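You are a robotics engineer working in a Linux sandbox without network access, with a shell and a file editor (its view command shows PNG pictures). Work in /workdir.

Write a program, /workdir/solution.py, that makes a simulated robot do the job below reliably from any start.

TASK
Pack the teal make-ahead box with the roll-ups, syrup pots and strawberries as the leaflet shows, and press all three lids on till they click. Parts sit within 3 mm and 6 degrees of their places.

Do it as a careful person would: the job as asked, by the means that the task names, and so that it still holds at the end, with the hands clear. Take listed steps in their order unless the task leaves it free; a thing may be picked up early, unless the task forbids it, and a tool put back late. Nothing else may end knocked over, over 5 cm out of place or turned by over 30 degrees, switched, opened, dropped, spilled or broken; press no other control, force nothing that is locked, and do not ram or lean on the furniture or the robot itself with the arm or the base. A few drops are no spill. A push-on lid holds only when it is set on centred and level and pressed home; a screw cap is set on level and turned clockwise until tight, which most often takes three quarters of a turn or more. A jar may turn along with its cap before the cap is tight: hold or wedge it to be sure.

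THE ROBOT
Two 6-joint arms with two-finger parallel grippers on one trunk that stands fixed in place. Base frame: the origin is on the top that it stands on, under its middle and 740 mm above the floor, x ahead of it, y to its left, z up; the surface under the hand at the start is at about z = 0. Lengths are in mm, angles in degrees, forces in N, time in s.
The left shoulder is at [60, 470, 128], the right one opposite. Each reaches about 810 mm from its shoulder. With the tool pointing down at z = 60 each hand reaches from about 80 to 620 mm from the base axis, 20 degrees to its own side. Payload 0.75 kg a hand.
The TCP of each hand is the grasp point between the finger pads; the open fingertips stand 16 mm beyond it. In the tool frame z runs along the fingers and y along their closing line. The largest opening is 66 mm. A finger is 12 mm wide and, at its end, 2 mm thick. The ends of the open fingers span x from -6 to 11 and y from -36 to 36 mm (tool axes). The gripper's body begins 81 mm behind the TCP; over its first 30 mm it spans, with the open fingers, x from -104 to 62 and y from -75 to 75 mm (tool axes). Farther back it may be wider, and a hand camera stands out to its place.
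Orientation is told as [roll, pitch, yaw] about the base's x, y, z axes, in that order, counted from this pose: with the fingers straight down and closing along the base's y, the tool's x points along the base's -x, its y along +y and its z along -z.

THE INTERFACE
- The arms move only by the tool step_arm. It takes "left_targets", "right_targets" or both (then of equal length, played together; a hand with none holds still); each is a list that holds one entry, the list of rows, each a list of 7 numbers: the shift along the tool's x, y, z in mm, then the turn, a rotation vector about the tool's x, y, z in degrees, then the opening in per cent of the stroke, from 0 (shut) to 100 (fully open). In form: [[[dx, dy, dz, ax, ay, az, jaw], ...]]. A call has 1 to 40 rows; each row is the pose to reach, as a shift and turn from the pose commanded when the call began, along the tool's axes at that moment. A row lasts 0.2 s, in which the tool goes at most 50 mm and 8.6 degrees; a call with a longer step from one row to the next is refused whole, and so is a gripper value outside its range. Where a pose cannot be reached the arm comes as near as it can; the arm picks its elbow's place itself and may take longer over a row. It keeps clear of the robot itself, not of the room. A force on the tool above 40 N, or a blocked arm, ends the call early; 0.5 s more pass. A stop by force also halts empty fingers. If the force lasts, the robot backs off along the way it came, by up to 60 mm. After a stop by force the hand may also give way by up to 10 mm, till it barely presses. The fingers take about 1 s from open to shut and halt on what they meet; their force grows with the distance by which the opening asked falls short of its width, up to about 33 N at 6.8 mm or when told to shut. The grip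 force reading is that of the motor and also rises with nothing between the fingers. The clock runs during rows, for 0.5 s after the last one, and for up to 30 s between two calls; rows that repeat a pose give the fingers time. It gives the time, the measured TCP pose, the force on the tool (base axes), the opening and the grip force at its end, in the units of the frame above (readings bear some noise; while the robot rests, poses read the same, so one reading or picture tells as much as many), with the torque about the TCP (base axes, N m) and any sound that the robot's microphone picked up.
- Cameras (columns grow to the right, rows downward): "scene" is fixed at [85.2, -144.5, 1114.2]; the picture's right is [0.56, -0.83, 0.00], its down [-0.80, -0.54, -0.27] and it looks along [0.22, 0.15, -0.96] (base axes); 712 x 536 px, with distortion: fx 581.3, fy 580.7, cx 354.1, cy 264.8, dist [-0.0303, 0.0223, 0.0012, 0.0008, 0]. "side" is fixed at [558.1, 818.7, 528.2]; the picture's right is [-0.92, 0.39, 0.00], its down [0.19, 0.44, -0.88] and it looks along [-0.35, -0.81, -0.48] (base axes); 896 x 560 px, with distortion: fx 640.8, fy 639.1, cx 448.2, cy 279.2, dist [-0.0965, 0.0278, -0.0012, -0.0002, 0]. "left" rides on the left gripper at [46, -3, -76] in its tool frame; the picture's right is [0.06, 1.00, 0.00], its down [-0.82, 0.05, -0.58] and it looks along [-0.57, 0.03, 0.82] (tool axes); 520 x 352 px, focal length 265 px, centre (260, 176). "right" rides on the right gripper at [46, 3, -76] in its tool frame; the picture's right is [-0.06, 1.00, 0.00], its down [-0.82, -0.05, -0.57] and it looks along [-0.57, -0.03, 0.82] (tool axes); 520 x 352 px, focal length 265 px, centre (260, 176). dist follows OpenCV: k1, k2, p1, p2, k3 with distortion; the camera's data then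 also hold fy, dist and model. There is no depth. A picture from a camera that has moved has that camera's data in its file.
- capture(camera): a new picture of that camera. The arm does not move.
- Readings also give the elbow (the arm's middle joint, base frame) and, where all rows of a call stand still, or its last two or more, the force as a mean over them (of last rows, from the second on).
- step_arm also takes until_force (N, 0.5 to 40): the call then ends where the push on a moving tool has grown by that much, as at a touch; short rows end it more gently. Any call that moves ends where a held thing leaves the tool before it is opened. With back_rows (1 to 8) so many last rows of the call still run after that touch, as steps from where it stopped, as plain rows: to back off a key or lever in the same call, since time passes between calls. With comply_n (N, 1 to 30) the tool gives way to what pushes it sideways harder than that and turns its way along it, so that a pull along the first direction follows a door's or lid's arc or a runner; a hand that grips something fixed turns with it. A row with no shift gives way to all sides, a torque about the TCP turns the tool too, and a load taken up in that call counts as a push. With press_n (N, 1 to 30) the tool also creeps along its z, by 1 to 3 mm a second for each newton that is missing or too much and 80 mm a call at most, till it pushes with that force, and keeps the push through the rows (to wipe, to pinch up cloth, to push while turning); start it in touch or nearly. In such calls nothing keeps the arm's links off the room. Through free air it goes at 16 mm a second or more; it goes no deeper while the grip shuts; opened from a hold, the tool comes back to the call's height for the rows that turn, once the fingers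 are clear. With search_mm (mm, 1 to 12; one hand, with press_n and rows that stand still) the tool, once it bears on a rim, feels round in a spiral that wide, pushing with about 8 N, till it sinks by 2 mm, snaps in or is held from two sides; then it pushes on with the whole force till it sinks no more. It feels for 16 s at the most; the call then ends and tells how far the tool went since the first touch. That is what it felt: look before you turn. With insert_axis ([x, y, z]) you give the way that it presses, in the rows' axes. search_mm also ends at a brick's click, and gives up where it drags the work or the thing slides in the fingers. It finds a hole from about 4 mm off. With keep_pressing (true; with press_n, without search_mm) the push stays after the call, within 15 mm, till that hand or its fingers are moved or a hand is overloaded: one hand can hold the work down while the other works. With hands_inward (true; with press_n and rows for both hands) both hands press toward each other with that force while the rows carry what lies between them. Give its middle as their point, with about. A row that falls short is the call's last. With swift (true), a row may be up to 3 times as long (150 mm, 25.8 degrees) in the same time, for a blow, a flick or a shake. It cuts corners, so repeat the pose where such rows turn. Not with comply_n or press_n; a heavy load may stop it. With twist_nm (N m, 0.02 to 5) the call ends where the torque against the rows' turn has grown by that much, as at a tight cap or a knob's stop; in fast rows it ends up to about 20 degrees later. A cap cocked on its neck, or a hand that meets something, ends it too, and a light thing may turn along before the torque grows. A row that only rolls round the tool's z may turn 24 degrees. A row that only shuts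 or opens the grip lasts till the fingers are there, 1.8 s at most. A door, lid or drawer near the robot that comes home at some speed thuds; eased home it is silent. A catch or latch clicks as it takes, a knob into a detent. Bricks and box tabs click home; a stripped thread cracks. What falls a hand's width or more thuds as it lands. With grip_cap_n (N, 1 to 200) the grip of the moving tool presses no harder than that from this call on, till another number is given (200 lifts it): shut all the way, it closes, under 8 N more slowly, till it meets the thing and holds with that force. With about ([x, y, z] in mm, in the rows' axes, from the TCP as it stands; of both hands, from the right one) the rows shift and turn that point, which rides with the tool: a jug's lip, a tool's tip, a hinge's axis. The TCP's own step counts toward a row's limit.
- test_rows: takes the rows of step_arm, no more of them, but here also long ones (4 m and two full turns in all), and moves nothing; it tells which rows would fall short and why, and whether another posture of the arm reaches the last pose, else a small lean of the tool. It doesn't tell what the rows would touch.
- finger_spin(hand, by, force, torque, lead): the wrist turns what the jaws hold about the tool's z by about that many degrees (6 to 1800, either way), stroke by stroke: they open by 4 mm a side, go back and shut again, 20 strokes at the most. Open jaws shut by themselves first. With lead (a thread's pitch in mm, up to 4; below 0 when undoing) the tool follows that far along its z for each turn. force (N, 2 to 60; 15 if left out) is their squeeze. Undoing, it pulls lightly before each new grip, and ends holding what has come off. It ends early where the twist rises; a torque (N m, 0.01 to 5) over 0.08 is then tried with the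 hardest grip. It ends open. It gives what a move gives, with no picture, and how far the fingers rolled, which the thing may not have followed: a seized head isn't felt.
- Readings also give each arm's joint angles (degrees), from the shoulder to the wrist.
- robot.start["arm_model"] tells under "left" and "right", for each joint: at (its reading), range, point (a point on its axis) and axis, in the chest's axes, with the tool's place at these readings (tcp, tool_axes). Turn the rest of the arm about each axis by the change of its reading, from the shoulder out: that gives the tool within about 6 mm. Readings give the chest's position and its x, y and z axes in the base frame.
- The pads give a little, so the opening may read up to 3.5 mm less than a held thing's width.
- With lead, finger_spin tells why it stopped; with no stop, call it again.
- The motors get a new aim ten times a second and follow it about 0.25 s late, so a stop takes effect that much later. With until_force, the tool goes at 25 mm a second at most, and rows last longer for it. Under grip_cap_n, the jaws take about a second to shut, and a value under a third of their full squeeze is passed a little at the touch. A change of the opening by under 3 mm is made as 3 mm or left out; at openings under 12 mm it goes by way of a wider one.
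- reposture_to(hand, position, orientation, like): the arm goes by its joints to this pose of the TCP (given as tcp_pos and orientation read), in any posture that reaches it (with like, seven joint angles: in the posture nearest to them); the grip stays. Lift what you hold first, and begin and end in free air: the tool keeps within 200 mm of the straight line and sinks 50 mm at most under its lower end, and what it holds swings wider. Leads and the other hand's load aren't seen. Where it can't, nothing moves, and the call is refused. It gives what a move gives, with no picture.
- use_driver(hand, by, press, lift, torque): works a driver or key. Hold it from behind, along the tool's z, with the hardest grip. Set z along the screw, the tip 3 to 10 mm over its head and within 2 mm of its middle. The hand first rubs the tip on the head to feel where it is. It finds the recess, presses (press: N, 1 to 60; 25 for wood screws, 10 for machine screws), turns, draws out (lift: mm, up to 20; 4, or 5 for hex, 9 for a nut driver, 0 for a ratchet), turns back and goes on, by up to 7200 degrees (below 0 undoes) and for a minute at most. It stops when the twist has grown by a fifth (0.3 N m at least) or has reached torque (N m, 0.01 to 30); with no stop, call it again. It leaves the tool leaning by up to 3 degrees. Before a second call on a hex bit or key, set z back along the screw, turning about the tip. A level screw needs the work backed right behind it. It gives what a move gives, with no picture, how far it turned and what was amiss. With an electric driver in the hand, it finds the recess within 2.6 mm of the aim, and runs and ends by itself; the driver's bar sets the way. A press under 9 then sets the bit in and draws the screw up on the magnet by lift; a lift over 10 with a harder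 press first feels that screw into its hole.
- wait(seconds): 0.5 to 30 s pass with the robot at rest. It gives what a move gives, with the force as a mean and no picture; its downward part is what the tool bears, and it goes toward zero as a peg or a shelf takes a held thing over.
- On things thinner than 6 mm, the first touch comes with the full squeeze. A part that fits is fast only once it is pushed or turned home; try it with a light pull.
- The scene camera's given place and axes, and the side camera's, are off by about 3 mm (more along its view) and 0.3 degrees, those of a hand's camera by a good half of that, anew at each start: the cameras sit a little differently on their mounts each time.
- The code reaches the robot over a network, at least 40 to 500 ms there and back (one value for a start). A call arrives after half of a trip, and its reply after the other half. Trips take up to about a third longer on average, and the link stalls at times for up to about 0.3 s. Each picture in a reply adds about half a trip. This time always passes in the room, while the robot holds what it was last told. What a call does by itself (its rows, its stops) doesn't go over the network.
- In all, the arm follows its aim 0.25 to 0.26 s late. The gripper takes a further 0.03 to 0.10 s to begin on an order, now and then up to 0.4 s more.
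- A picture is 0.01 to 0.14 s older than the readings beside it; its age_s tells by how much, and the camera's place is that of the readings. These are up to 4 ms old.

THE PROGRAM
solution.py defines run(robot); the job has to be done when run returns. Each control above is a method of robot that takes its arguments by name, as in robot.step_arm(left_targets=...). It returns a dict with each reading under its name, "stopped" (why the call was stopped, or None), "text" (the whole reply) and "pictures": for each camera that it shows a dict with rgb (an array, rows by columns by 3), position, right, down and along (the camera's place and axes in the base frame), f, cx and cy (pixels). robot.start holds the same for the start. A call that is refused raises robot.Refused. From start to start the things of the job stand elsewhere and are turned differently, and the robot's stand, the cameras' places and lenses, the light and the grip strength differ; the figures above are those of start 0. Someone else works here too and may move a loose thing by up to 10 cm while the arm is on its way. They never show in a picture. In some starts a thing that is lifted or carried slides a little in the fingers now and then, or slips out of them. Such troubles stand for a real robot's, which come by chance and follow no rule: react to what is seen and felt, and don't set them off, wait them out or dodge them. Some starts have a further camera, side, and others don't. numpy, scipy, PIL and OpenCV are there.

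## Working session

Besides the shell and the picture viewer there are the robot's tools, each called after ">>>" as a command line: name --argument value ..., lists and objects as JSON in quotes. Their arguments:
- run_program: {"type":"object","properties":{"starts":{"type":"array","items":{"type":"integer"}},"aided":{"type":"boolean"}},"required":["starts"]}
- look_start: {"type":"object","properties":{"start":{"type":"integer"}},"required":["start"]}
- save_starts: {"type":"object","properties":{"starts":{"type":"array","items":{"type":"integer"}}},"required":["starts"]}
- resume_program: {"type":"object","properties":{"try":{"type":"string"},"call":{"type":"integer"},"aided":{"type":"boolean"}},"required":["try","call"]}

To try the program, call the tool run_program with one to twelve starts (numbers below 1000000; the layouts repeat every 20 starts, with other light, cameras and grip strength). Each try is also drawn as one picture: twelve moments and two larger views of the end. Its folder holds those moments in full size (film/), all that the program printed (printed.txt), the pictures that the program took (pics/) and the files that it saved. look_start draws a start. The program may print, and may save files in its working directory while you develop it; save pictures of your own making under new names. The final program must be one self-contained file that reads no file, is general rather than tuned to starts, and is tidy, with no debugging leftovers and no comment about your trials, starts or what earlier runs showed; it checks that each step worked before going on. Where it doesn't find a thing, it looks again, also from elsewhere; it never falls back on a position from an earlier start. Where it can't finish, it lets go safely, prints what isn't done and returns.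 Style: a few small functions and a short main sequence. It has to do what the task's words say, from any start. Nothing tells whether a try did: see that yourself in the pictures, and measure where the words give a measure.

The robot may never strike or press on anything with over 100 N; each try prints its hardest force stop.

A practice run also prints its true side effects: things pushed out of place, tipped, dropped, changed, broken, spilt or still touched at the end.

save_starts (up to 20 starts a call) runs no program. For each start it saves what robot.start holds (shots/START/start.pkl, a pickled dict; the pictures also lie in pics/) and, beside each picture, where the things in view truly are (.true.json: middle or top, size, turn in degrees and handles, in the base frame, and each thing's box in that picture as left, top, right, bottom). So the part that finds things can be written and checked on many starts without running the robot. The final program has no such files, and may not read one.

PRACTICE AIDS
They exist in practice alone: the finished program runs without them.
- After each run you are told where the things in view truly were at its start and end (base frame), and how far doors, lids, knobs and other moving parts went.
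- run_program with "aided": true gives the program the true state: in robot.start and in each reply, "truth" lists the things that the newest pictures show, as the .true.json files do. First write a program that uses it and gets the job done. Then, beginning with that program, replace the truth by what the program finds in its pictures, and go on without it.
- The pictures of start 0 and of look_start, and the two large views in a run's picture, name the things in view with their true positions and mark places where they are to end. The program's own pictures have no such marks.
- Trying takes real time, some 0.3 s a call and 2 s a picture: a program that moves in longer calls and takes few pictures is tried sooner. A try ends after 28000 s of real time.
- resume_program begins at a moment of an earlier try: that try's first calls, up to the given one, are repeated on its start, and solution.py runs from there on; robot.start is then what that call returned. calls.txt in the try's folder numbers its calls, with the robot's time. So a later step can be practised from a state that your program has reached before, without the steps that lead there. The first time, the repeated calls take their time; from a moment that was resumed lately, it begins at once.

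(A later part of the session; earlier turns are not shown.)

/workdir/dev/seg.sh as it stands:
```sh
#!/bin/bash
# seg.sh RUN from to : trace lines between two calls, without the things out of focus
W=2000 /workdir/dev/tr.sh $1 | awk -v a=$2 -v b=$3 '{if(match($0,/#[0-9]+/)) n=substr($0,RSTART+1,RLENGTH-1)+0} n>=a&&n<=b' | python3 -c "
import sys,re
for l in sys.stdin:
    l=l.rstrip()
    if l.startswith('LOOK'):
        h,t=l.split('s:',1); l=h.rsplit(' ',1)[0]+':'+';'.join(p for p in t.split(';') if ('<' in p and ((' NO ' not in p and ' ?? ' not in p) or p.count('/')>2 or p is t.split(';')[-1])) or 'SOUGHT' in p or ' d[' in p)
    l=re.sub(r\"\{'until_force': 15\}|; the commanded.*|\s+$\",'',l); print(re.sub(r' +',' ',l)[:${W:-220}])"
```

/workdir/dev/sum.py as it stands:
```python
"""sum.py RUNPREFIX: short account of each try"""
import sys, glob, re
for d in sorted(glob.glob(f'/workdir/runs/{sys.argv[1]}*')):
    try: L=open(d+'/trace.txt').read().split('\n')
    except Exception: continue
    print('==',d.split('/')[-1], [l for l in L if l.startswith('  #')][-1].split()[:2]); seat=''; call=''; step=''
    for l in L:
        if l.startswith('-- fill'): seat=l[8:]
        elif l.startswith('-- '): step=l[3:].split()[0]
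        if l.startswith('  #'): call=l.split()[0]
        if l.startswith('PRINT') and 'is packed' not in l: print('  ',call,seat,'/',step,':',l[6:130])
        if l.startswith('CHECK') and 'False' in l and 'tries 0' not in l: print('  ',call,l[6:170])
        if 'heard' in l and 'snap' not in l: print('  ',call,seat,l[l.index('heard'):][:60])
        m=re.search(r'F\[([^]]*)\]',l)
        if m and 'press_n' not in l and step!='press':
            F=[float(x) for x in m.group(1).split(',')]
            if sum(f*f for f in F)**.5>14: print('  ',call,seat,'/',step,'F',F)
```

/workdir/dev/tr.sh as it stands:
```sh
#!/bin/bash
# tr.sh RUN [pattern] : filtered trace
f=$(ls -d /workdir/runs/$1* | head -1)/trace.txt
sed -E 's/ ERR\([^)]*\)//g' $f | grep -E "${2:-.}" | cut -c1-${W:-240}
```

>>> run_program --starts '[18,27,32,16,34,29,42,47]' --aided true

```text
start 18: the program ran to its end; ended at 722 s after 385 calls; force stops 0; side effects: none; picture: runs/027_start18/film.png
truly, at the start (base frame, mm): make-ahead box middle [339.0, 92.0, 28.0], turned 7.0 degrees; long divider middle [162.0, -201.0, 23.0], turned -113.0 degrees; short divider middle [243.0, -125.0, 27.0], turned -90.0 degrees; roll-up rack middle [410.0, 480.0, 24.0], turned -90.0 degrees; french toast roll-up middle [484.0, 325.0, 22.0], turned -90.0 degrees; french toast roll-up middle [428.0, 325.0, 22.0], turned -90.0 degrees; french toast roll-up middle [372.0, 325.0, 22.0], turned -90.0 degrees; french toast roll-up middle [316.0, 325.0, 22.0], turned -90.0 degrees; syrup pot middle [260.0, 510.0, 21.0], turned -90.0 degrees; garnish strawberry middle [253.0, 360.0, 21.0], turned -90.0 degrees; syrup pot middle [260.0, 435.0, 21.0], turned -90.0 degrees; garnish strawberry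 middle [253.0, 285.0, 21.0], turned -90.0 degrees; syrup pot lid middle [245.0, -245.0, 9.0], turned -90.0 degrees; syrup pot lid middle [255.0, -325.0, 9.0], turned -90.0 degrees; make-ahead box lid middle [415.0, -215.0, 18.0], turned -90.0 degrees; roll-up tray middle [365.0, 395.0, 9.0], turned -90.0 degrees
truly, at the end (base frame, mm): make-ahead box middle [197.0, 74.0, 28.0], turned -90.0 degrees; long divider middle [197.0, 67.0, 27.0], turned -179.0 degrees; short divider middle [197.0, 15.0, 27.0], turned -90.0 degrees; roll-up rack middle [195.0, 129.0, 24.0], turned -89.0 degrees; french toast roll-up middle [221.0, 129.0, 21.0], turned -89.0 degrees; french toast roll-up middle [169.0, 129.0, 21.0], turned -89.0 degrees; french toast roll-up middle [258.0, 130.0, 21.0], turned -89.0 degrees; french toast roll-up middle [131.0, 129.0, 21.0], turned -89.0 degrees; syrup pot middle [260.0, 510.0, 21.0], turned -90.0 degrees; garnish strawberry middle [253.0, 360.0, 21.0], turned -90.0 degrees; syrup pot middle [260.0, 435.0, 21.0], turned -90.0 degrees; garnish strawberry middle [253.0, 285.0, 21.0], turned -90.0 degrees; syrup pot lid middle [245.0, -245.0, 9.0], turned -90.0 degrees; syrup pot lid middle [255.0, -325.0, 9.0], turned -90.0 degrees; make-ahead box lid middle [415.0, -215.0, 18.0], turned -90.0 degrees; roll-up tray middle [365.0, 395.0, 9.0], turned -90.0 degrees
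Setback: the syrup pot is not where it was
Setback: the syrup pot is not where it was
Setback: the syrup pot is not where it was
Setback: the syrup pot is not where it was
Setback: the syrup pot is not where it was
Setback: the syrup pot is not where it was
Setback: the syrup pot is not where it was
Setback: the syrup pot is not where it was
Setback: the syrup pot is not where it was
Setback: the syrup pot is not where it was
Stopped: the syrup pot could not be put in place
Not done: syrup pot, syrup pot, pot lid, pot lid, strawberry, strawberry, box lid

start 27: the program ran to its end; ended at 991 s after 532 calls; force stops 0; side effects: none; picture: runs/027_start27/film.png
truly, at the start (base frame, mm): make-ahead box middle [305.0, 90.0, 28.0], turned -14.0 degrees; long divider middle [283.0, -160.0, 27.0], turned -90.0 degrees; short divider middle [243.0, -125.0, 27.0], turned -90.0 degrees; roll-up rack middle [400.0, 482.0, 24.0], turned -89.0 degrees; french toast roll-up middle [476.0, 328.0, 22.0], turned -89.0 degrees; french toast roll-up middle [420.0, 327.0, 22.0], turned -89.0 degrees; french toast roll-up middle [365.0, 326.0, 22.0], turned -89.0 degrees; french toast roll-up middle [309.0, 325.0, 22.0], turned -89.0 degrees; syrup pot middle [258.0, 528.0, 21.0], turned 100.0 degrees; garnish strawberry middle [245.0, 359.0, 21.0], turned -89.0 degrees; syrup pot middle [265.0, 439.0, 21.0], turned 130.0 degrees; garnish strawberry middle [246.0, 284.0, 21.0], turned -89.0 degrees; syrup pot lid middle [113.0, -170.0, 5.0], turned -68.0 degrees; syrup pot lid middle [276.0, -324.0, 9.0], turned 73.0 degrees; make-ahead box lid middle [415.0, -215.0, 18.0], turned -90.0 degrees; box lid tray middle [365.0, -215.0, 8.0], turned -90.0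 degrees
truly, at the end (base frame, mm): make-ahead box middle [197.0, 85.0, 28.0], turned -89.0 degrees; long divider middle [198.0, 77.0, 27.0], turned -179.0 degrees; short divider middle [198.0, 25.0, 27.0], turned -89.0 degrees; roll-up rack middle [196.0, 140.0, 24.0], turned -88.0 degrees; french toast roll-up middle [221.0, 141.0, 21.0], turned -88.0 degrees; french toast roll-up middle [169.0, 140.0, 21.0], turned -88.0 degrees; french toast roll-up middle [261.0, 142.0, 21.0], turned -88.0 degrees; french toast roll-up middle [132.0, 138.0, 21.0], turned -88.0 degrees; syrup pot middle [152.0, 1.0, 21.0], turned 11.0 degrees; garnish strawberry middle [151.0, 48.0, 20.0], turned 1.0 degrees; syrup pot middle [246.0, 4.0, 21.0], turned 71.0 degrees; garnish strawberry middle [244.0, 48.0, 20.0], turned 1.0 degrees; syrup pot lid middle [246.0, 4.0, 35.0], turned -82.0 degrees; syrup pot lid middle [152.0, 2.0, 36.0], turned 119.0 degrees; make-ahead box lid middle [197.0, 85.0, 63.0], turned -89.0 degrees; roll-up tray middle [357.0, 396.0, 9.0], turned -89.0 degrees
The box is packed and its three lids have clicked.

start 32: the program ran to its end; ended at 969 s after 557 calls; force stops 0; side effects: none; picture: runs/027_start32/film.png
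truly, at the start (base frame, mm): make-ahead box middle [266.0, -34.0, 28.0], turned -7.0 degrees; long divider middle [283.0, -260.0, 27.0], turned -90.0 degrees; short divider middle [243.0, -225.0, 27.0], turned -90.0 degrees; roll-up rack middle [410.0, 380.0, 24.0], turned -90.0 degrees; french toast roll-up middle [484.0, 225.0, 22.0], turned -90.0 degrees; french toast roll-up middle [428.0, 225.0, 22.0], turned -90.0 degrees; french toast roll-up middle [372.0, 225.0, 22.0], turned -90.0 degrees; french toast roll-up middle [316.0, 225.0, 22.0], turned -90.0 degrees; syrup pot middle [260.0, 410.0, 21.0], turned -90.0 degrees; garnish strawberry middle [253.0, 260.0, 21.0], turned -90.0 degrees; syrup pot middle [260.0, 335.0, 21.0], turned -90.0 degrees; garnish strawberry middle [253.0, 185.0, 21.0], turned -90.0 degrees; syrup pot lid middle [135.0, -312.0, 5.0], turned -47.0 degrees; syrup pot lid middle [255.0, -425.0, 9.0], turned -90.0 degrees; make-ahead box lid middle [415.0, -315.0, 18.0], turned -90.0 degrees; roll-up tray middle [365.0, 295.0, 9.0], turned -90.0 degrees
truly, at the end (base frame, mm): make-ahead box middle [195.0, 0.0, 28.0], turned -89.0 degrees; long divider middle [195.0, -8.0, 27.0], turned -179.0 degrees; short divider middle [197.0, -59.0, 27.0], turned -89.0 degrees; roll-up rack middle [195.0, 55.0, 24.0], turned -89.0 degrees; french toast roll-up middle [219.0, 56.0, 21.0], turned -89.0 degrees; french toast roll-up middle [168.0, 55.0, 21.0], turned -89.0 degrees; french toast roll-up middle [258.0, 57.0, 21.0], turned -89.0 degrees; french toast roll-up middle [131.0, 54.0, 21.0], turned -89.0 degrees; syrup pot middle [150.0, -83.0, 21.0], turned -148.0 degrees; garnish strawberry middle [150.0, -36.0, 20.0], turned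 2.0 degrees; syrup pot middle [245.0, -82.0, 21.0], turned 62.0 degrees; garnish strawberry middle [243.0, -35.0, 20.0], turned 0.0 degrees; syrup pot lid middle [244.0, -82.0, 36.0], turned 0.0 degrees; syrup pot lid middle [150.0, -83.0, 35.0], turned -29.0 degrees; make-ahead box lid middle [195.0, 0.0, 63.0], turned -89.0 degrees; box lid tray middle [365.0, -315.0, 8.0], turned -90.0 degrees
Setback: the short divider is not where it was
The box is packed and its three lids have clicked.

start 16: the program ran to its end; ended at 975 s after 596 calls; force stops 0; side effects: none; picture: runs/027_start16/film.png
truly, at the start (base frame, mm): make-ahead box middle [338.0, 88.0, 28.0], turned -96.0 degrees; long divider middle [283.0, -160.0, 27.0], turned -90.0 degrees; short divider middle [243.0, -125.0, 27.0], turned -90.0 degrees; roll-up rack middle [410.0, 480.0, 24.0], turned -90.0 degrees; french toast roll-up middle [484.0, 325.0, 22.0], turned -90.0 degrees; french toast roll-up middle [428.0, 325.0, 22.0], turned -90.0 degrees; french toast roll-up middle [372.0, 325.0, 22.0], turned -90.0 degrees; french toast roll-up middle [316.0, 325.0, 22.0], turned -90.0 degrees; syrup pot middle [281.0, 517.0, 21.0], turned -117.0 degrees; garnish strawberry middle [253.0, 360.0, 21.0], turned -90.0 degrees; syrup pot middle [260.0, 435.0, 21.0], turned -90.0 degrees; garnish strawberry middle [253.0, 285.0, 21.0], turned -90.0 degrees; syrup pot lid middle [75.0, -299.0, 5.0], turned -66.0 degrees; syrup pot lid middle [247.0, -334.0, 9.0], turned -33.0 degrees; make-ahead box lid middle [415.0, -215.0, 18.0], turned -90.0 degrees; roll-up tray middle [365.0, 395.0, 9.0], turned -90.0 degrees
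truly, at the end (base frame, mm): make-ahead box middle [193.0, 79.0, 28.0], turned -89.0 degrees; long divider middle [193.0, 71.0, 27.0], turned -179.0 degrees; short divider middle [194.0, 18.0, 27.0], turned -90.0 degrees; roll-up rack middle [191.0, 134.0, 24.0], turned -89.0 degrees; french toast roll-up middle [216.0, 134.0, 21.0], turned -89.0 degrees; french toast roll-up middle [165.0, 134.0, 21.0], turned -89.0 degrees; french toast roll-up middle [255.0, 135.0, 21.0], turned -90.0 degrees; french toast roll-up middle [126.0, 130.0, 21.0], turned -89.0 degrees; syrup pot middle [147.0, -3.0, 21.0], turned 154.0 degrees; garnish strawberry middle [148.0, 43.0, 20.0], turned 0.0 degrees; syrup pot middle [241.0, -2.0, 21.0], turned -147.0 degrees; garnish strawberry middle [240.0, 44.0, 20.0], turned -1.0 degrees; syrup pot lid middle [147.0, -3.0, 35.0], turned -111.0 degrees; syrup pot lid middle [241.0, -2.0, 35.0], turned 13.0 degrees; make-ahead box lid middle [193.0, 79.0, 62.0], turned -89.0 degrees; roll-up tray middle [365.0, 395.0, 9.0], turned -90.0 degrees
The box is packed and its three lids have clicked.

start 34: the program ran to its end; ended at 1026 s after 567 calls; force stops 0; side effects: none; picture: runs/027_start34/film.png
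truly, at the start (base frame, mm): make-ahead box middle [345.0, 90.0, 28.0], turned -90.0 degrees; long divider middle [283.0, -160.0, 27.0], turned -90.0 degrees; short divider middle [243.0, -125.0, 27.0], turned -90.0 degrees; roll-up rack middle [410.0, 480.0, 24.0], turned -90.0 degrees; french toast roll-up middle [484.0, 325.0, 22.0], turned -90.0 degrees; french toast roll-up middle [428.0, 325.0, 22.0], turned -90.0 degrees; french toast roll-up middle [372.0, 325.0, 22.0], turned -90.0 degrees; french toast roll-up middle [316.0, 325.0, 22.0], turned -90.0 degrees; syrup pot middle [260.0, 510.0, 21.0], turned -90.0 degrees; garnish strawberry middle [253.0, 360.0, 21.0], turned -90.0 degrees; syrup pot middle [260.0, 435.0, 21.0], turned -90.0 degrees; garnish strawberry middle [253.0, 285.0, 21.0], turned -90.0 degrees; syrup pot lid middle [74.0, -246.0, 5.0], turned 179.0 degrees; syrup pot lid middle [255.0, -325.0, 9.0], turned -90.0 degrees; make-ahead box lid middle [415.0, -215.0, 18.0], turned -90.0 degrees; box lid tray middle [365.0, -215.0, 8.0], turned -90.0 degrees
truly, at the end (base frame, mm): make-ahead box middle [195.0, 70.0, 28.0], turned -90.0 degrees; long divider middle [195.0, 63.0, 27.0], turned -180.0 degrees; short divider middle [195.0, 10.0, 27.0], turned -90.0 degrees; roll-up rack middle [195.0, 123.0, 24.0], turned -90.0 degrees; french toast roll-up middle [219.0, 122.0, 21.0], turned -90.0 degrees; french toast roll-up middle [168.0, 122.0, 21.0], turned -90.0 degrees; french toast roll-up middle [258.0, 124.0, 21.0], turned -89.0 degrees; french toast roll-up middle [130.0, 122.0, 21.0], turned -90.0 degrees; syrup pot middle [149.0, -12.0, 21.0], turned -180.0 degrees; garnish strawberry middle [147.0, 34.0, 20.0],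 turned 17.0 degrees; syrup pot middle [243.0, -12.0, 21.0], turned -149.0 degrees; garnish strawberry middle [241.0, 32.0, 20.0], turned 1.0 degrees; syrup pot lid middle [243.0, -12.0, 35.0], turned -180.0 degrees; syrup pot lid middle [149.0, -12.0, 35.0], turned -50.0 degrees; make-ahead box lid middle [195.0, 71.0, 63.0], turned -90.0 degrees; roll-up tray middle [365.0, 395.0, 9.0], turned -90.0 degrees
Setback: the strawberry is not where it was
The box is packed and its three lids have clicked.

start 29: the program ran to its end; ended at 817 s after 527 calls; force stops 0; side effects: none; picture: runs/027_start29/film.png
truly, at the start (base frame, mm): make-ahead box middle [328.0, 100.0, 28.0], turned -89.0 degrees; long divider middle [283.0, -160.0, 27.0], turned -90.0 degrees; short divider middle [243.0, -125.0, 27.0], turned -90.0 degrees; roll-up rack middle [418.0, 449.0, 25.0], turned -97.0 degrees; french toast roll-up middle [484.0, 325.0, 22.0], turned -90.0 degrees; french toast roll-up middle [428.0, 325.0, 22.0], turned -90.0 degrees; french toast roll-up middle [372.0, 325.0, 22.0], turned -90.0 degrees; french toast roll-up middle [316.0, 325.0, 22.0], turned -90.0 degrees; syrup pot middle [260.0, 510.0, 21.0], turned -90.0 degrees; garnish strawberry middle [253.0, 360.0, 21.0], turned -90.0 degrees; syrup pot middle [260.0, 435.0, 21.0], turned -90.0 degrees; garnish strawberry middle [253.0, 285.0, 21.0], turned -90.0 degrees; syrup pot lid middle [140.0, -298.0, 5.0], turned -79.0 degrees; syrup pot lid middle [255.0, -325.0, 9.0], turned -90.0 degrees; make-ahead box lid middle [415.0, -215.0, 18.0], turned -90.0 degrees; box lid tray middle [365.0, -215.0, 8.0], turned -90.0 degrees
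truly, at the end (base frame, mm): make-ahead box middle [193.0, 77.0, 28.0], turned -90.0 degrees; long divider middle [193.0, 68.0, 27.0], turned -180.0 degrees; short divider middle [193.0, 16.0, 27.0], turned -89.0 degrees; roll-up rack middle [194.0, 133.0, 24.0], turned -90.0 degrees; french toast roll-up middle [219.0, 133.0, 21.0], turned -90.0 degrees; french toast roll-up middle [167.0, 134.0, 21.0], turned -90.0 degrees; french toast roll-up middle [257.0, 134.0, 21.0], turned -90.0 degrees; french toast roll-up middle [130.0, 133.0, 21.0], turned -90.0 degrees; syrup pot middle [147.0, -6.0, 21.0], turned 180.0 degrees; garnish strawberry middle [147.0, 41.0, 20.0], turned 0.0 degrees; syrup pot middle [241.0, -6.0, 21.0], turned -150.0 degrees; garnish strawberry middle [239.0, 39.0, 20.0], turned -1.0 degrees; syrup pot lid middle [241.0, -6.0, 36.0], turned -19.0 degrees; syrup pot lid middle [147.0, -6.0, 35.0], turned -46.0 degrees; make-ahead box lid middle [193.0, 76.0, 63.0], turned -90.0 degrees; roll-up tray middle [365.0, 395.0, 9.0], turned -90.0 degrees
The box is packed and its three lids have clicked.

start 42: the program ran to its end; ended at 950 s after 535 calls; force stops 0; side effects: none; picture: runs/027_start42/film.png
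truly, at the start (base frame, mm): make-ahead box middle [314.0, 85.0, 28.0], turned -93.0 degrees; long divider middle [283.0, -160.0, 27.0], turned -90.0 degrees; short divider middle [243.0, -125.0, 27.0], turned -90.0 degrees; roll-up rack middle [400.0, 489.0, 24.0], turned -90.0 degrees; french toast roll-up middle [474.0, 334.0, 22.0], turned -90.0 degrees; french toast roll-up middle [418.0, 334.0, 22.0], turned -90.0 degrees; french toast roll-up middle [362.0, 334.0, 22.0], turned -90.0 degrees; french toast roll-up middle [306.0, 334.0, 22.0], turned -90.0 degrees; syrup pot middle [250.0, 519.0, 21.0], turned -90.0 degrees; garnish strawberry middle [244.0, 369.0, 21.0], turned -90.0 degrees; syrup pot middle [266.0, 442.0, 21.0], turned -26.0 degrees; garnish strawberry middle [244.0, 294.0, 21.0], turned -90.0 degrees; syrup pot lid middle [104.0, -283.0, 5.0], turned -76.0 degrees; syrup pot lid middle [255.0, -325.0, 9.0], turned -90.0 degrees; make-ahead box lid middle [411.0, -180.0, 18.0], turned 89.0 degrees; roll-up tray middle [356.0, 404.0, 9.0], turned -90.0 degrees
truly, at the end (base frame, mm): make-ahead box middle [191.0, 77.0, 28.0], turned -89.0 degrees; long divider middle [192.0, 69.0, 27.0], turned -179.0 degrees; short divider middle [192.0, 16.0, 27.0], turned -89.0 degrees; roll-up rack middle [191.0, 132.0, 24.0], turned -89.0 degrees; french toast roll-up middle [216.0, 133.0, 21.0], turned -89.0 degrees; french toast roll-up middle [164.0, 132.0, 21.0], turned -89.0 degrees; french toast roll-up middle [254.0, 133.0, 21.0], turned -90.0 degrees; french toast roll-up middle [126.0, 132.0, 21.0], turned -89.0 degrees; syrup pot middle [146.0, -6.0, 21.0], turned -179.0 degrees; garnish strawberry middle [146.0, 39.0, 20.0], turned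 0.0 degrees; syrup pot middle [239.0, -5.0, 21.0], turned -85.0 degrees; garnish strawberry middle [238.0, 41.0, 20.0], turned 0.0 degrees; syrup pot lid middle [239.0, -5.0, 36.0], turned -31.0 degrees; syrup pot lid middle [146.0, -6.0, 35.0], turned -50.0 degrees; make-ahead box lid middle [192.0, 77.0, 63.0], turned 91.0 degrees; roll-up tray middle [356.0, 404.0, 9.0], turned -90.0 degrees
Setback: the box is not where it was
The box is packed and its three lids have clicked.

start 47: the program ran to its end; ended at 946 s after 558 calls; force stops 0; side effects: none; picture: runs/027_start47/film.png
truly, at the start (base frame, mm): make-ahead box middle [305.0, 90.0, 28.0], turned -14.0 degrees; long divider middle [283.0, -160.0, 27.0], turned -90.0 degrees; short divider middle [243.0, -125.0, 27.0], turned -90.0 degrees; roll-up rack middle [400.0, 482.0, 24.0], turned -89.0 degrees; french toast roll-up middle [476.0, 328.0, 22.0], turned -89.0 degrees; french toast roll-up middle [420.0, 327.0, 22.0], turned -89.0 degrees; french toast roll-up middle [365.0, 326.0, 22.0], turned -89.0 degrees; french toast roll-up middle [309.0, 325.0, 22.0], turned -89.0 degrees; syrup pot middle [258.0, 528.0, 21.0], turned 100.0 degrees; garnish strawberry middle [245.0, 359.0, 21.0], turned -89.0 degrees; syrup pot middle [265.0, 439.0, 21.0], turned 130.0 degrees; garnish strawberry middle [246.0, 284.0, 21.0], turned -89.0 degrees; syrup pot lid middle [113.0, -170.0, 5.0], turned -68.0 degrees; syrup pot lid middle [276.0, -324.0, 9.0], turned 73.0 degrees; make-ahead box lid middle [415.0, -215.0, 18.0], turned -90.0 degrees; roll-up tray middle [357.0, 396.0, 9.0], turned -89.0 degrees
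truly, at the end (base frame, mm): make-ahead box middle [194.0, 75.0, 28.0], turned -90.0 degrees; long divider middle [194.0, 67.0, 27.0], turned -180.0 degrees; short divider middle [195.0, 14.0, 27.0], turned -89.0 degrees; roll-up rack middle [194.0, 128.0, 24.0], turned -89.0 degrees; french toast roll-up middle [219.0, 128.0, 21.0], turned -90.0 degrees; french toast roll-up middle [167.0, 129.0, 21.0], turned -90.0 degrees; french toast roll-up middle [257.0, 129.0, 21.0], turned -89.0 degrees; french toast roll-up middle [129.0, 128.0, 21.0], turned -90.0 degrees; syrup pot middle [149.0, -8.0, 21.0], turned 11.0 degrees; garnish strawberry middle [148.0, 37.0, 20.0], turned 0.0 degrees; syrup pot middle [242.0, -7.0, 21.0], turned 74.0 degrees; garnish strawberry middle [241.0, 38.0, 20.0], turned 0.0 degrees; syrup pot lid middle [242.0, -7.0, 35.0], turned -82.0 degrees; syrup pot lid middle [149.0, -8.0, 36.0], turned 119.0 degrees; make-ahead box lid middle [194.0, 75.0, 62.0], turned -90.0 degrees; roll-up tray middle [357.0, 396.0, 9.0], turned -89.0 degrees
The box is packed and its three lids have clicked.
```

```bash
cd /workdir; python3 dev/sum.py 027; python3 dev/score.py 027; dev/tr.sh 027_start18 'SOUGHT|PRINT|-- fill' | cut -c1-330 | tail -42 | head -24
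```

```text
== 027_start16 ['#596', 't=975']
   #194 roll-up False offset [4.25 1.71 0.56] tries 1 rel [ 3.8  2.   1.4 -0.   0.4  0.4] TRUE in box (-56.0 -65.0 21.0 | 1.0 tilt 0.0) 11
   #242 roll-up False offset [3.04 0.62 0.33] tries 1 rel [ 1.2 -2.8  0.4  0.   0.3 -0.2] TRUE in box (-58.0 61.0 21.0 | 1.0 tilt 0.0) 11
   #288 rack False offset [2.73 0.99 0.32] tries 1 rel [  -2.3   -1.5    0.7    0.2   -0.2 -179.7] TRUE in box (-55.0 -2.0 4.0 | 1.0 tilt 0.0) 0
   #292 rack False offset [2.24 0.99 0.48] tries 1 rel [  -1.9   -1.2    0.7    0.2   -0.2 -179.5] TRUE in box (-55.0 -2.0 4.0 | 1.0 tilt 0.0) 0
== 027_start18 ['#385', 't=722']
   #208 rack False offset [2.76 1.22 0.17] tries 1 rel [  -2.7    0.3    0.9    0.2   -0.2 -179.9] TRUE in box (-57.0 0.0 4.0 | 1.0 tilt 0.0) 0
   #214 rack False offset [2.87 1.29 0.18] tries 1 rel [  -2.8    0.5    1.     0.2   -0.2 -179.9] TRUE in box (-57.0 0.0 4.0 | 1.0 tilt 0.0) 0
   #328 syrup pot / approach : Setback: the syrup pot is not where it was
   #334 syrup pot / approach : Setback: the syrup pot is not where it was
   #340 syrup pot / approach : Setback: the syrup pot is not where it was
   #346 syrup pot / approach : Setback: the syrup pot is not where it was
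   #352 syrup pot / approach : Setback: the syrup pot is not where it was
   #358 syrup pot / approach : Setback: the syrup pot is not where it was
   #364 syrup pot / approach : Setback: the syrup pot is not where it was
   #370 syrup pot / approach : Setback: the syrup pot is not where it was
   #376 syrup pot / approach : Setback: the syrup pot is not where it was
   #382 syrup pot / approach : Setback: the syrup pot is not where it was
   #382 syrup pot / recover : Stopped: the syrup pot could not be put in place
   #385 syrup pot / recover : Not done: syrup pot, syrup pot, pot lid, pot lid, strawberry, strawberry, box lid
== 027_start27 ['#532', 't=991']
== 027_start29 ['#527', 't=817']
== 027_start32 ['#557', 't=969']
   #107 short divider / approach : Setback: the short divider is not where it was
== 027_start34 ['#567', 't=1026']
   #227 roll-up False offset [2.51 0.45 0.54] tries 1 rel [-0.1 -2.5  0.2  0.   0.3 -0.4] TRUE in box (-52.0 63.0 21.0 | 0.0 tilt 0.0) 12
   #489 strawberry / grasp : Setback: the strawberry is not where it was
   #499 strawberry False offset [272.3    2.1  108.57] tries 1 rel [  97.4  254.3    2.1   -0.    -0.  -108.6] TRUE in box (-219.0 51.0 5.3 | -9.0 tilt 0.0) 29
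== 027_start42 ['#535', 't=950']
   #27 box / approach : Setback: the box is not where it was
== 027_start47 ['#558', 't=946']
   #203 roll-up False offset [2.45 0.94 0.46] tries 1 rel [-2.3  0.7  0.6  0.1  0.4  0.1] TRUE in box (-51.0 -65.0 21.0 | 0.0 tilt 0.0) 13
027_start16  divid: 1.0 divid: 1.2 rack: 1.1 roll-: 2.2 1.8 1.5 2.7 pot: 1.4 1.7 lid: 1.4 1.7 straw: 0.7 0.6 lid: 2.0
027_start18  divid: 2.0 divid: 2.5 rack: 2.2 roll-: 2.3 2.1 3.7! 2.1 pot: 519.7! 444.8! lid: 235.5! 315.7! straw: 322.9/-90°! 248.0/-90°! lid: 362.0!
027_start27  divid: 1.3 divid: 1.5 rack: 1.0 roll-: 1.9 1.8 2.1 1.1 pot: 1.4 1.8 lid: 1.8 1.4 straw: 0.7 1.2 lid: 1.0
027_start29  divid: 0.0 divid: 0.5 rack: 2.2 roll-: 2.0 3.0! 3.0! 3.2! pot: 1.1 1.1 lid: 1.1 1.1 straw: 1.3 1.6 lid: 3.6!
027_start32  divid: 1.0 divid: 2.7 rack: 1.4 roll-: 1.9 1.5 1.9 1.6 pot: 1.4 0.9 lid: 0.9 1.4 straw: 2.1 1.0 lid: 1.0
027_start34  divid: 2.0 divid: 1.5 rack: 1.0 roll-: 2.9! 2.2 1.2 2.2 pot: 1.8 1.8 lid: 1.8 1.8 straw: 1.3/17°! 1.6 lid: 1.4
027_start42  divid: 1.3 divid: 0.5 rack: 1.4 roll-: 1.6 1.5 0.9 2.1 pot: 1.4 0.8 lid: 0.8 1.4 straw: 1.4 0.6 lid: 2.8!
027_start47  divid: 1.0 divid: 1.1 rack: 0.0 roll-: 1.5 0.9 1.2 1.3 pot: 1.1 1.5 lid: 1.5 2.1 straw: 1.6 1.0 lid: 1.4
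LOOK 12 #35 left 1.1s: rack; roll-up; roll-up; roll-up; strawberry; strawberry; long divider; syrup pot; syrup pot; SOUGHT syrup pot (260.6 438.9 4.3 | -0.0 tilt 0.0)
LOOK 13 #37 left 0.9s: rack; roll-up; roll-up; roll-up; roll-up; strawberry; syrup pot ?? <0.48/0.56/0>; syrup pot; SOUGHT syrup pot (260.2 440.5 4.4 | -0.0 tilt 0.0)
-- fill box
-- fill long divider
-- fill short divider
-- fill rack
-- fill roll-up
-- fill rack
-- fill roll-up
-- fill roll-up
-- fill roll-up
-- fill syrup pot
PRINT Setback: the syrup pot is not where it was
LOOK 127 #331 left 0.9s: box; rack; roll-up; roll-up ?? <0.48/0.48/0>; roll-up; strawberry; strawberry; short divider; syrup pot; syrup pot; SOUGHT syrup pot (259.6 438.9 4.3 | 0.0 tilt 0.0)
LOOK 128 #333 left 0.7s: strawberry; syrup pot ?? <0.49/0.56/0>; syrup pot; SOUGHT syrup pot (259.7 439.3 4.3 | 0.0 tilt 0.0)
PRINT Setback: the syrup pot is not where it was
LOOK 130 #337 left 0.8s: box; rack; roll-up; roll-up; roll-up; strawberry; strawberry; short divider; syrup pot; syrup pot; SOUGHT syrup pot (259.5 438.9 4.3 | 0.0 tilt 0.0)
LOOK 131 #339 left 0.8s: strawberry; syrup pot ?? <0.50/0.54/0>; syrup pot; SOUGHT syrup pot (259.9 439.2 4.3 | 0.0 tilt 0.0)
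PRINT Setback: the syrup pot is not where it was
LOOK 133 #343 left 0.7s: box; rack ?? <0.50/0.52/0>; roll-up; roll-up ?? <0.50/0.50/0>; roll-up; strawberry; strawberry; short divider; syrup pot; syrup pot; SOUGHT syrup pot (259.8 439.1 4.3 | 0.0 tilt 0.0)
LOOK 134 #345 left 0.7s: strawberry; syrup pot ?? <0.47/0.54/0>; syrup pot; SOUGHT syrup pot (259.9 439.2 4.3 | 0.0 tilt 0.0)
PRINT Setback: the syrup pot is not where it was
LOOK 136 #349 left 0.8s: box; roll-up; roll-up; roll-up; strawberry; strawberry; short divider; syrup pot; syrup pot; SOUGHT syrup pot (259.6 438.9 4.3 | 0.0 tilt 0.0)
LOOK 137 #351 left 0.6s: strawberry; syrup pot ?? <0.46/0.55/0>; syrup pot; SOUGHT syrup pot (259.9 439.1 4.3 | 0.0 tilt 0.0)
```

```bash
cd /workdir && W=260 dev/seg.sh 027_start18 322 334; python3 dev/lv.py 027_start18 126,127,128 3 3 crop=160,60,210,230; cp w/s.png w/s1.png; python3 dev/lv.py 027_start18 126,127,128 3 3 raw crop=160,60,210,230; python3 -c "
import cv2,numpy as np
cv2.imwrite('/workdir/w/s.png',np.vstack([cv2.imread('/workdir/w/s1.png'),cv2.imread('/workdir/w/s.png')]))"
```

```text
 #322 t=534 l (241.4 176.7 132.4 | 90.8 tilt 11.1) o65.7 F[0.7, -3.2, -0.6] g0.1 miss [-0.8 0.4 -1.6]
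LOOK 123 #323 left: box <0.92/0.85/1 0.91/0.85/0>; rack <0.89/0.85/2 0.89/0.85/0>; roll-up <0.76/0.77/1 0.76/0.76/0>
 #324 t=536 l (234.0 141.6 96.1 | 90.7 tilt 10.9) o65.7 F[-1.2, 2.6, -0.1] g0.0 miss [0.2 0.4 0.4]
LOOK 124 #325 left: box <0.96/0.87/9 0.96/0.91/6>; rack <0.87/0.87/2 0.87/0.86/1>; roll-up <0.76/0.76/1 0.75/0.76/0>
LOOK 125 #326 right: box <0.89/0.72/2 0.88/0.73/3>; rack <0.57/0.46/0 0.58/0.47/0>
CHECK roll-up True offset [0.61 0.8 0.28] tries 1 rel [ 0.1 0.6 0.6 -0. -0.2 0.2] TRUE in box (-55.0 24.0 21.0 | 1.0 tilt 0.0) 12
-- fill syrup pot
-- approach syrup pot left
 #327 t=541 r (315.2 -198.3 211.4 | -70.3 tilt 32.0) o65.9 F[2.3, 1.2, 1.1] g0.2 miss [-0.6 1.2 0.1]
 #328 t=545 l (232.2 454.9 137.7 | 150.2 tilt 0.1) o65.7 F[0.9, 0.3, 1.1] g0.0 miss [ 0.1 -0.2 -0.8]
LOOK 126 #329 left: syrup pot ?? <0.34/0.60/0 0.34/0.59/0 0.36/0.61/0>
PRINT Setback: the syrup pot is not where it was
-- recover
 #330 t=548 l (241.7 542.2 216.7 | 101.2 tilt 7.1) o65.7 F[-1.2, -0.1, -2.1] g0.0 miss [ 0. 0. -0.8]
LOOK 127 #331 left: SOUGHT syrup pot (259.6 438.9 4.3 | 0.0 tilt 0.0)
 #332 t=556 l (277.5 335.8 212.0 | -78.9 tilt 6.9) o65.7 F[-1.0, 1.4, -1.4] g0.0 miss [-0.1 0.2 0.1]
LOOK 128 #333 left: SOUGHT syrup pot (259.7 439.3 4.3 | 0.0 tilt 0.0)
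-- approach syrup pot left
 #334 t=564 l (232.3 454.9 138.1 | 149.6 tilt 0.1) o65.7 F[1.1, -1.0, 0.4] g0.0 miss [ 0.2 -0.4 -0.3]
```

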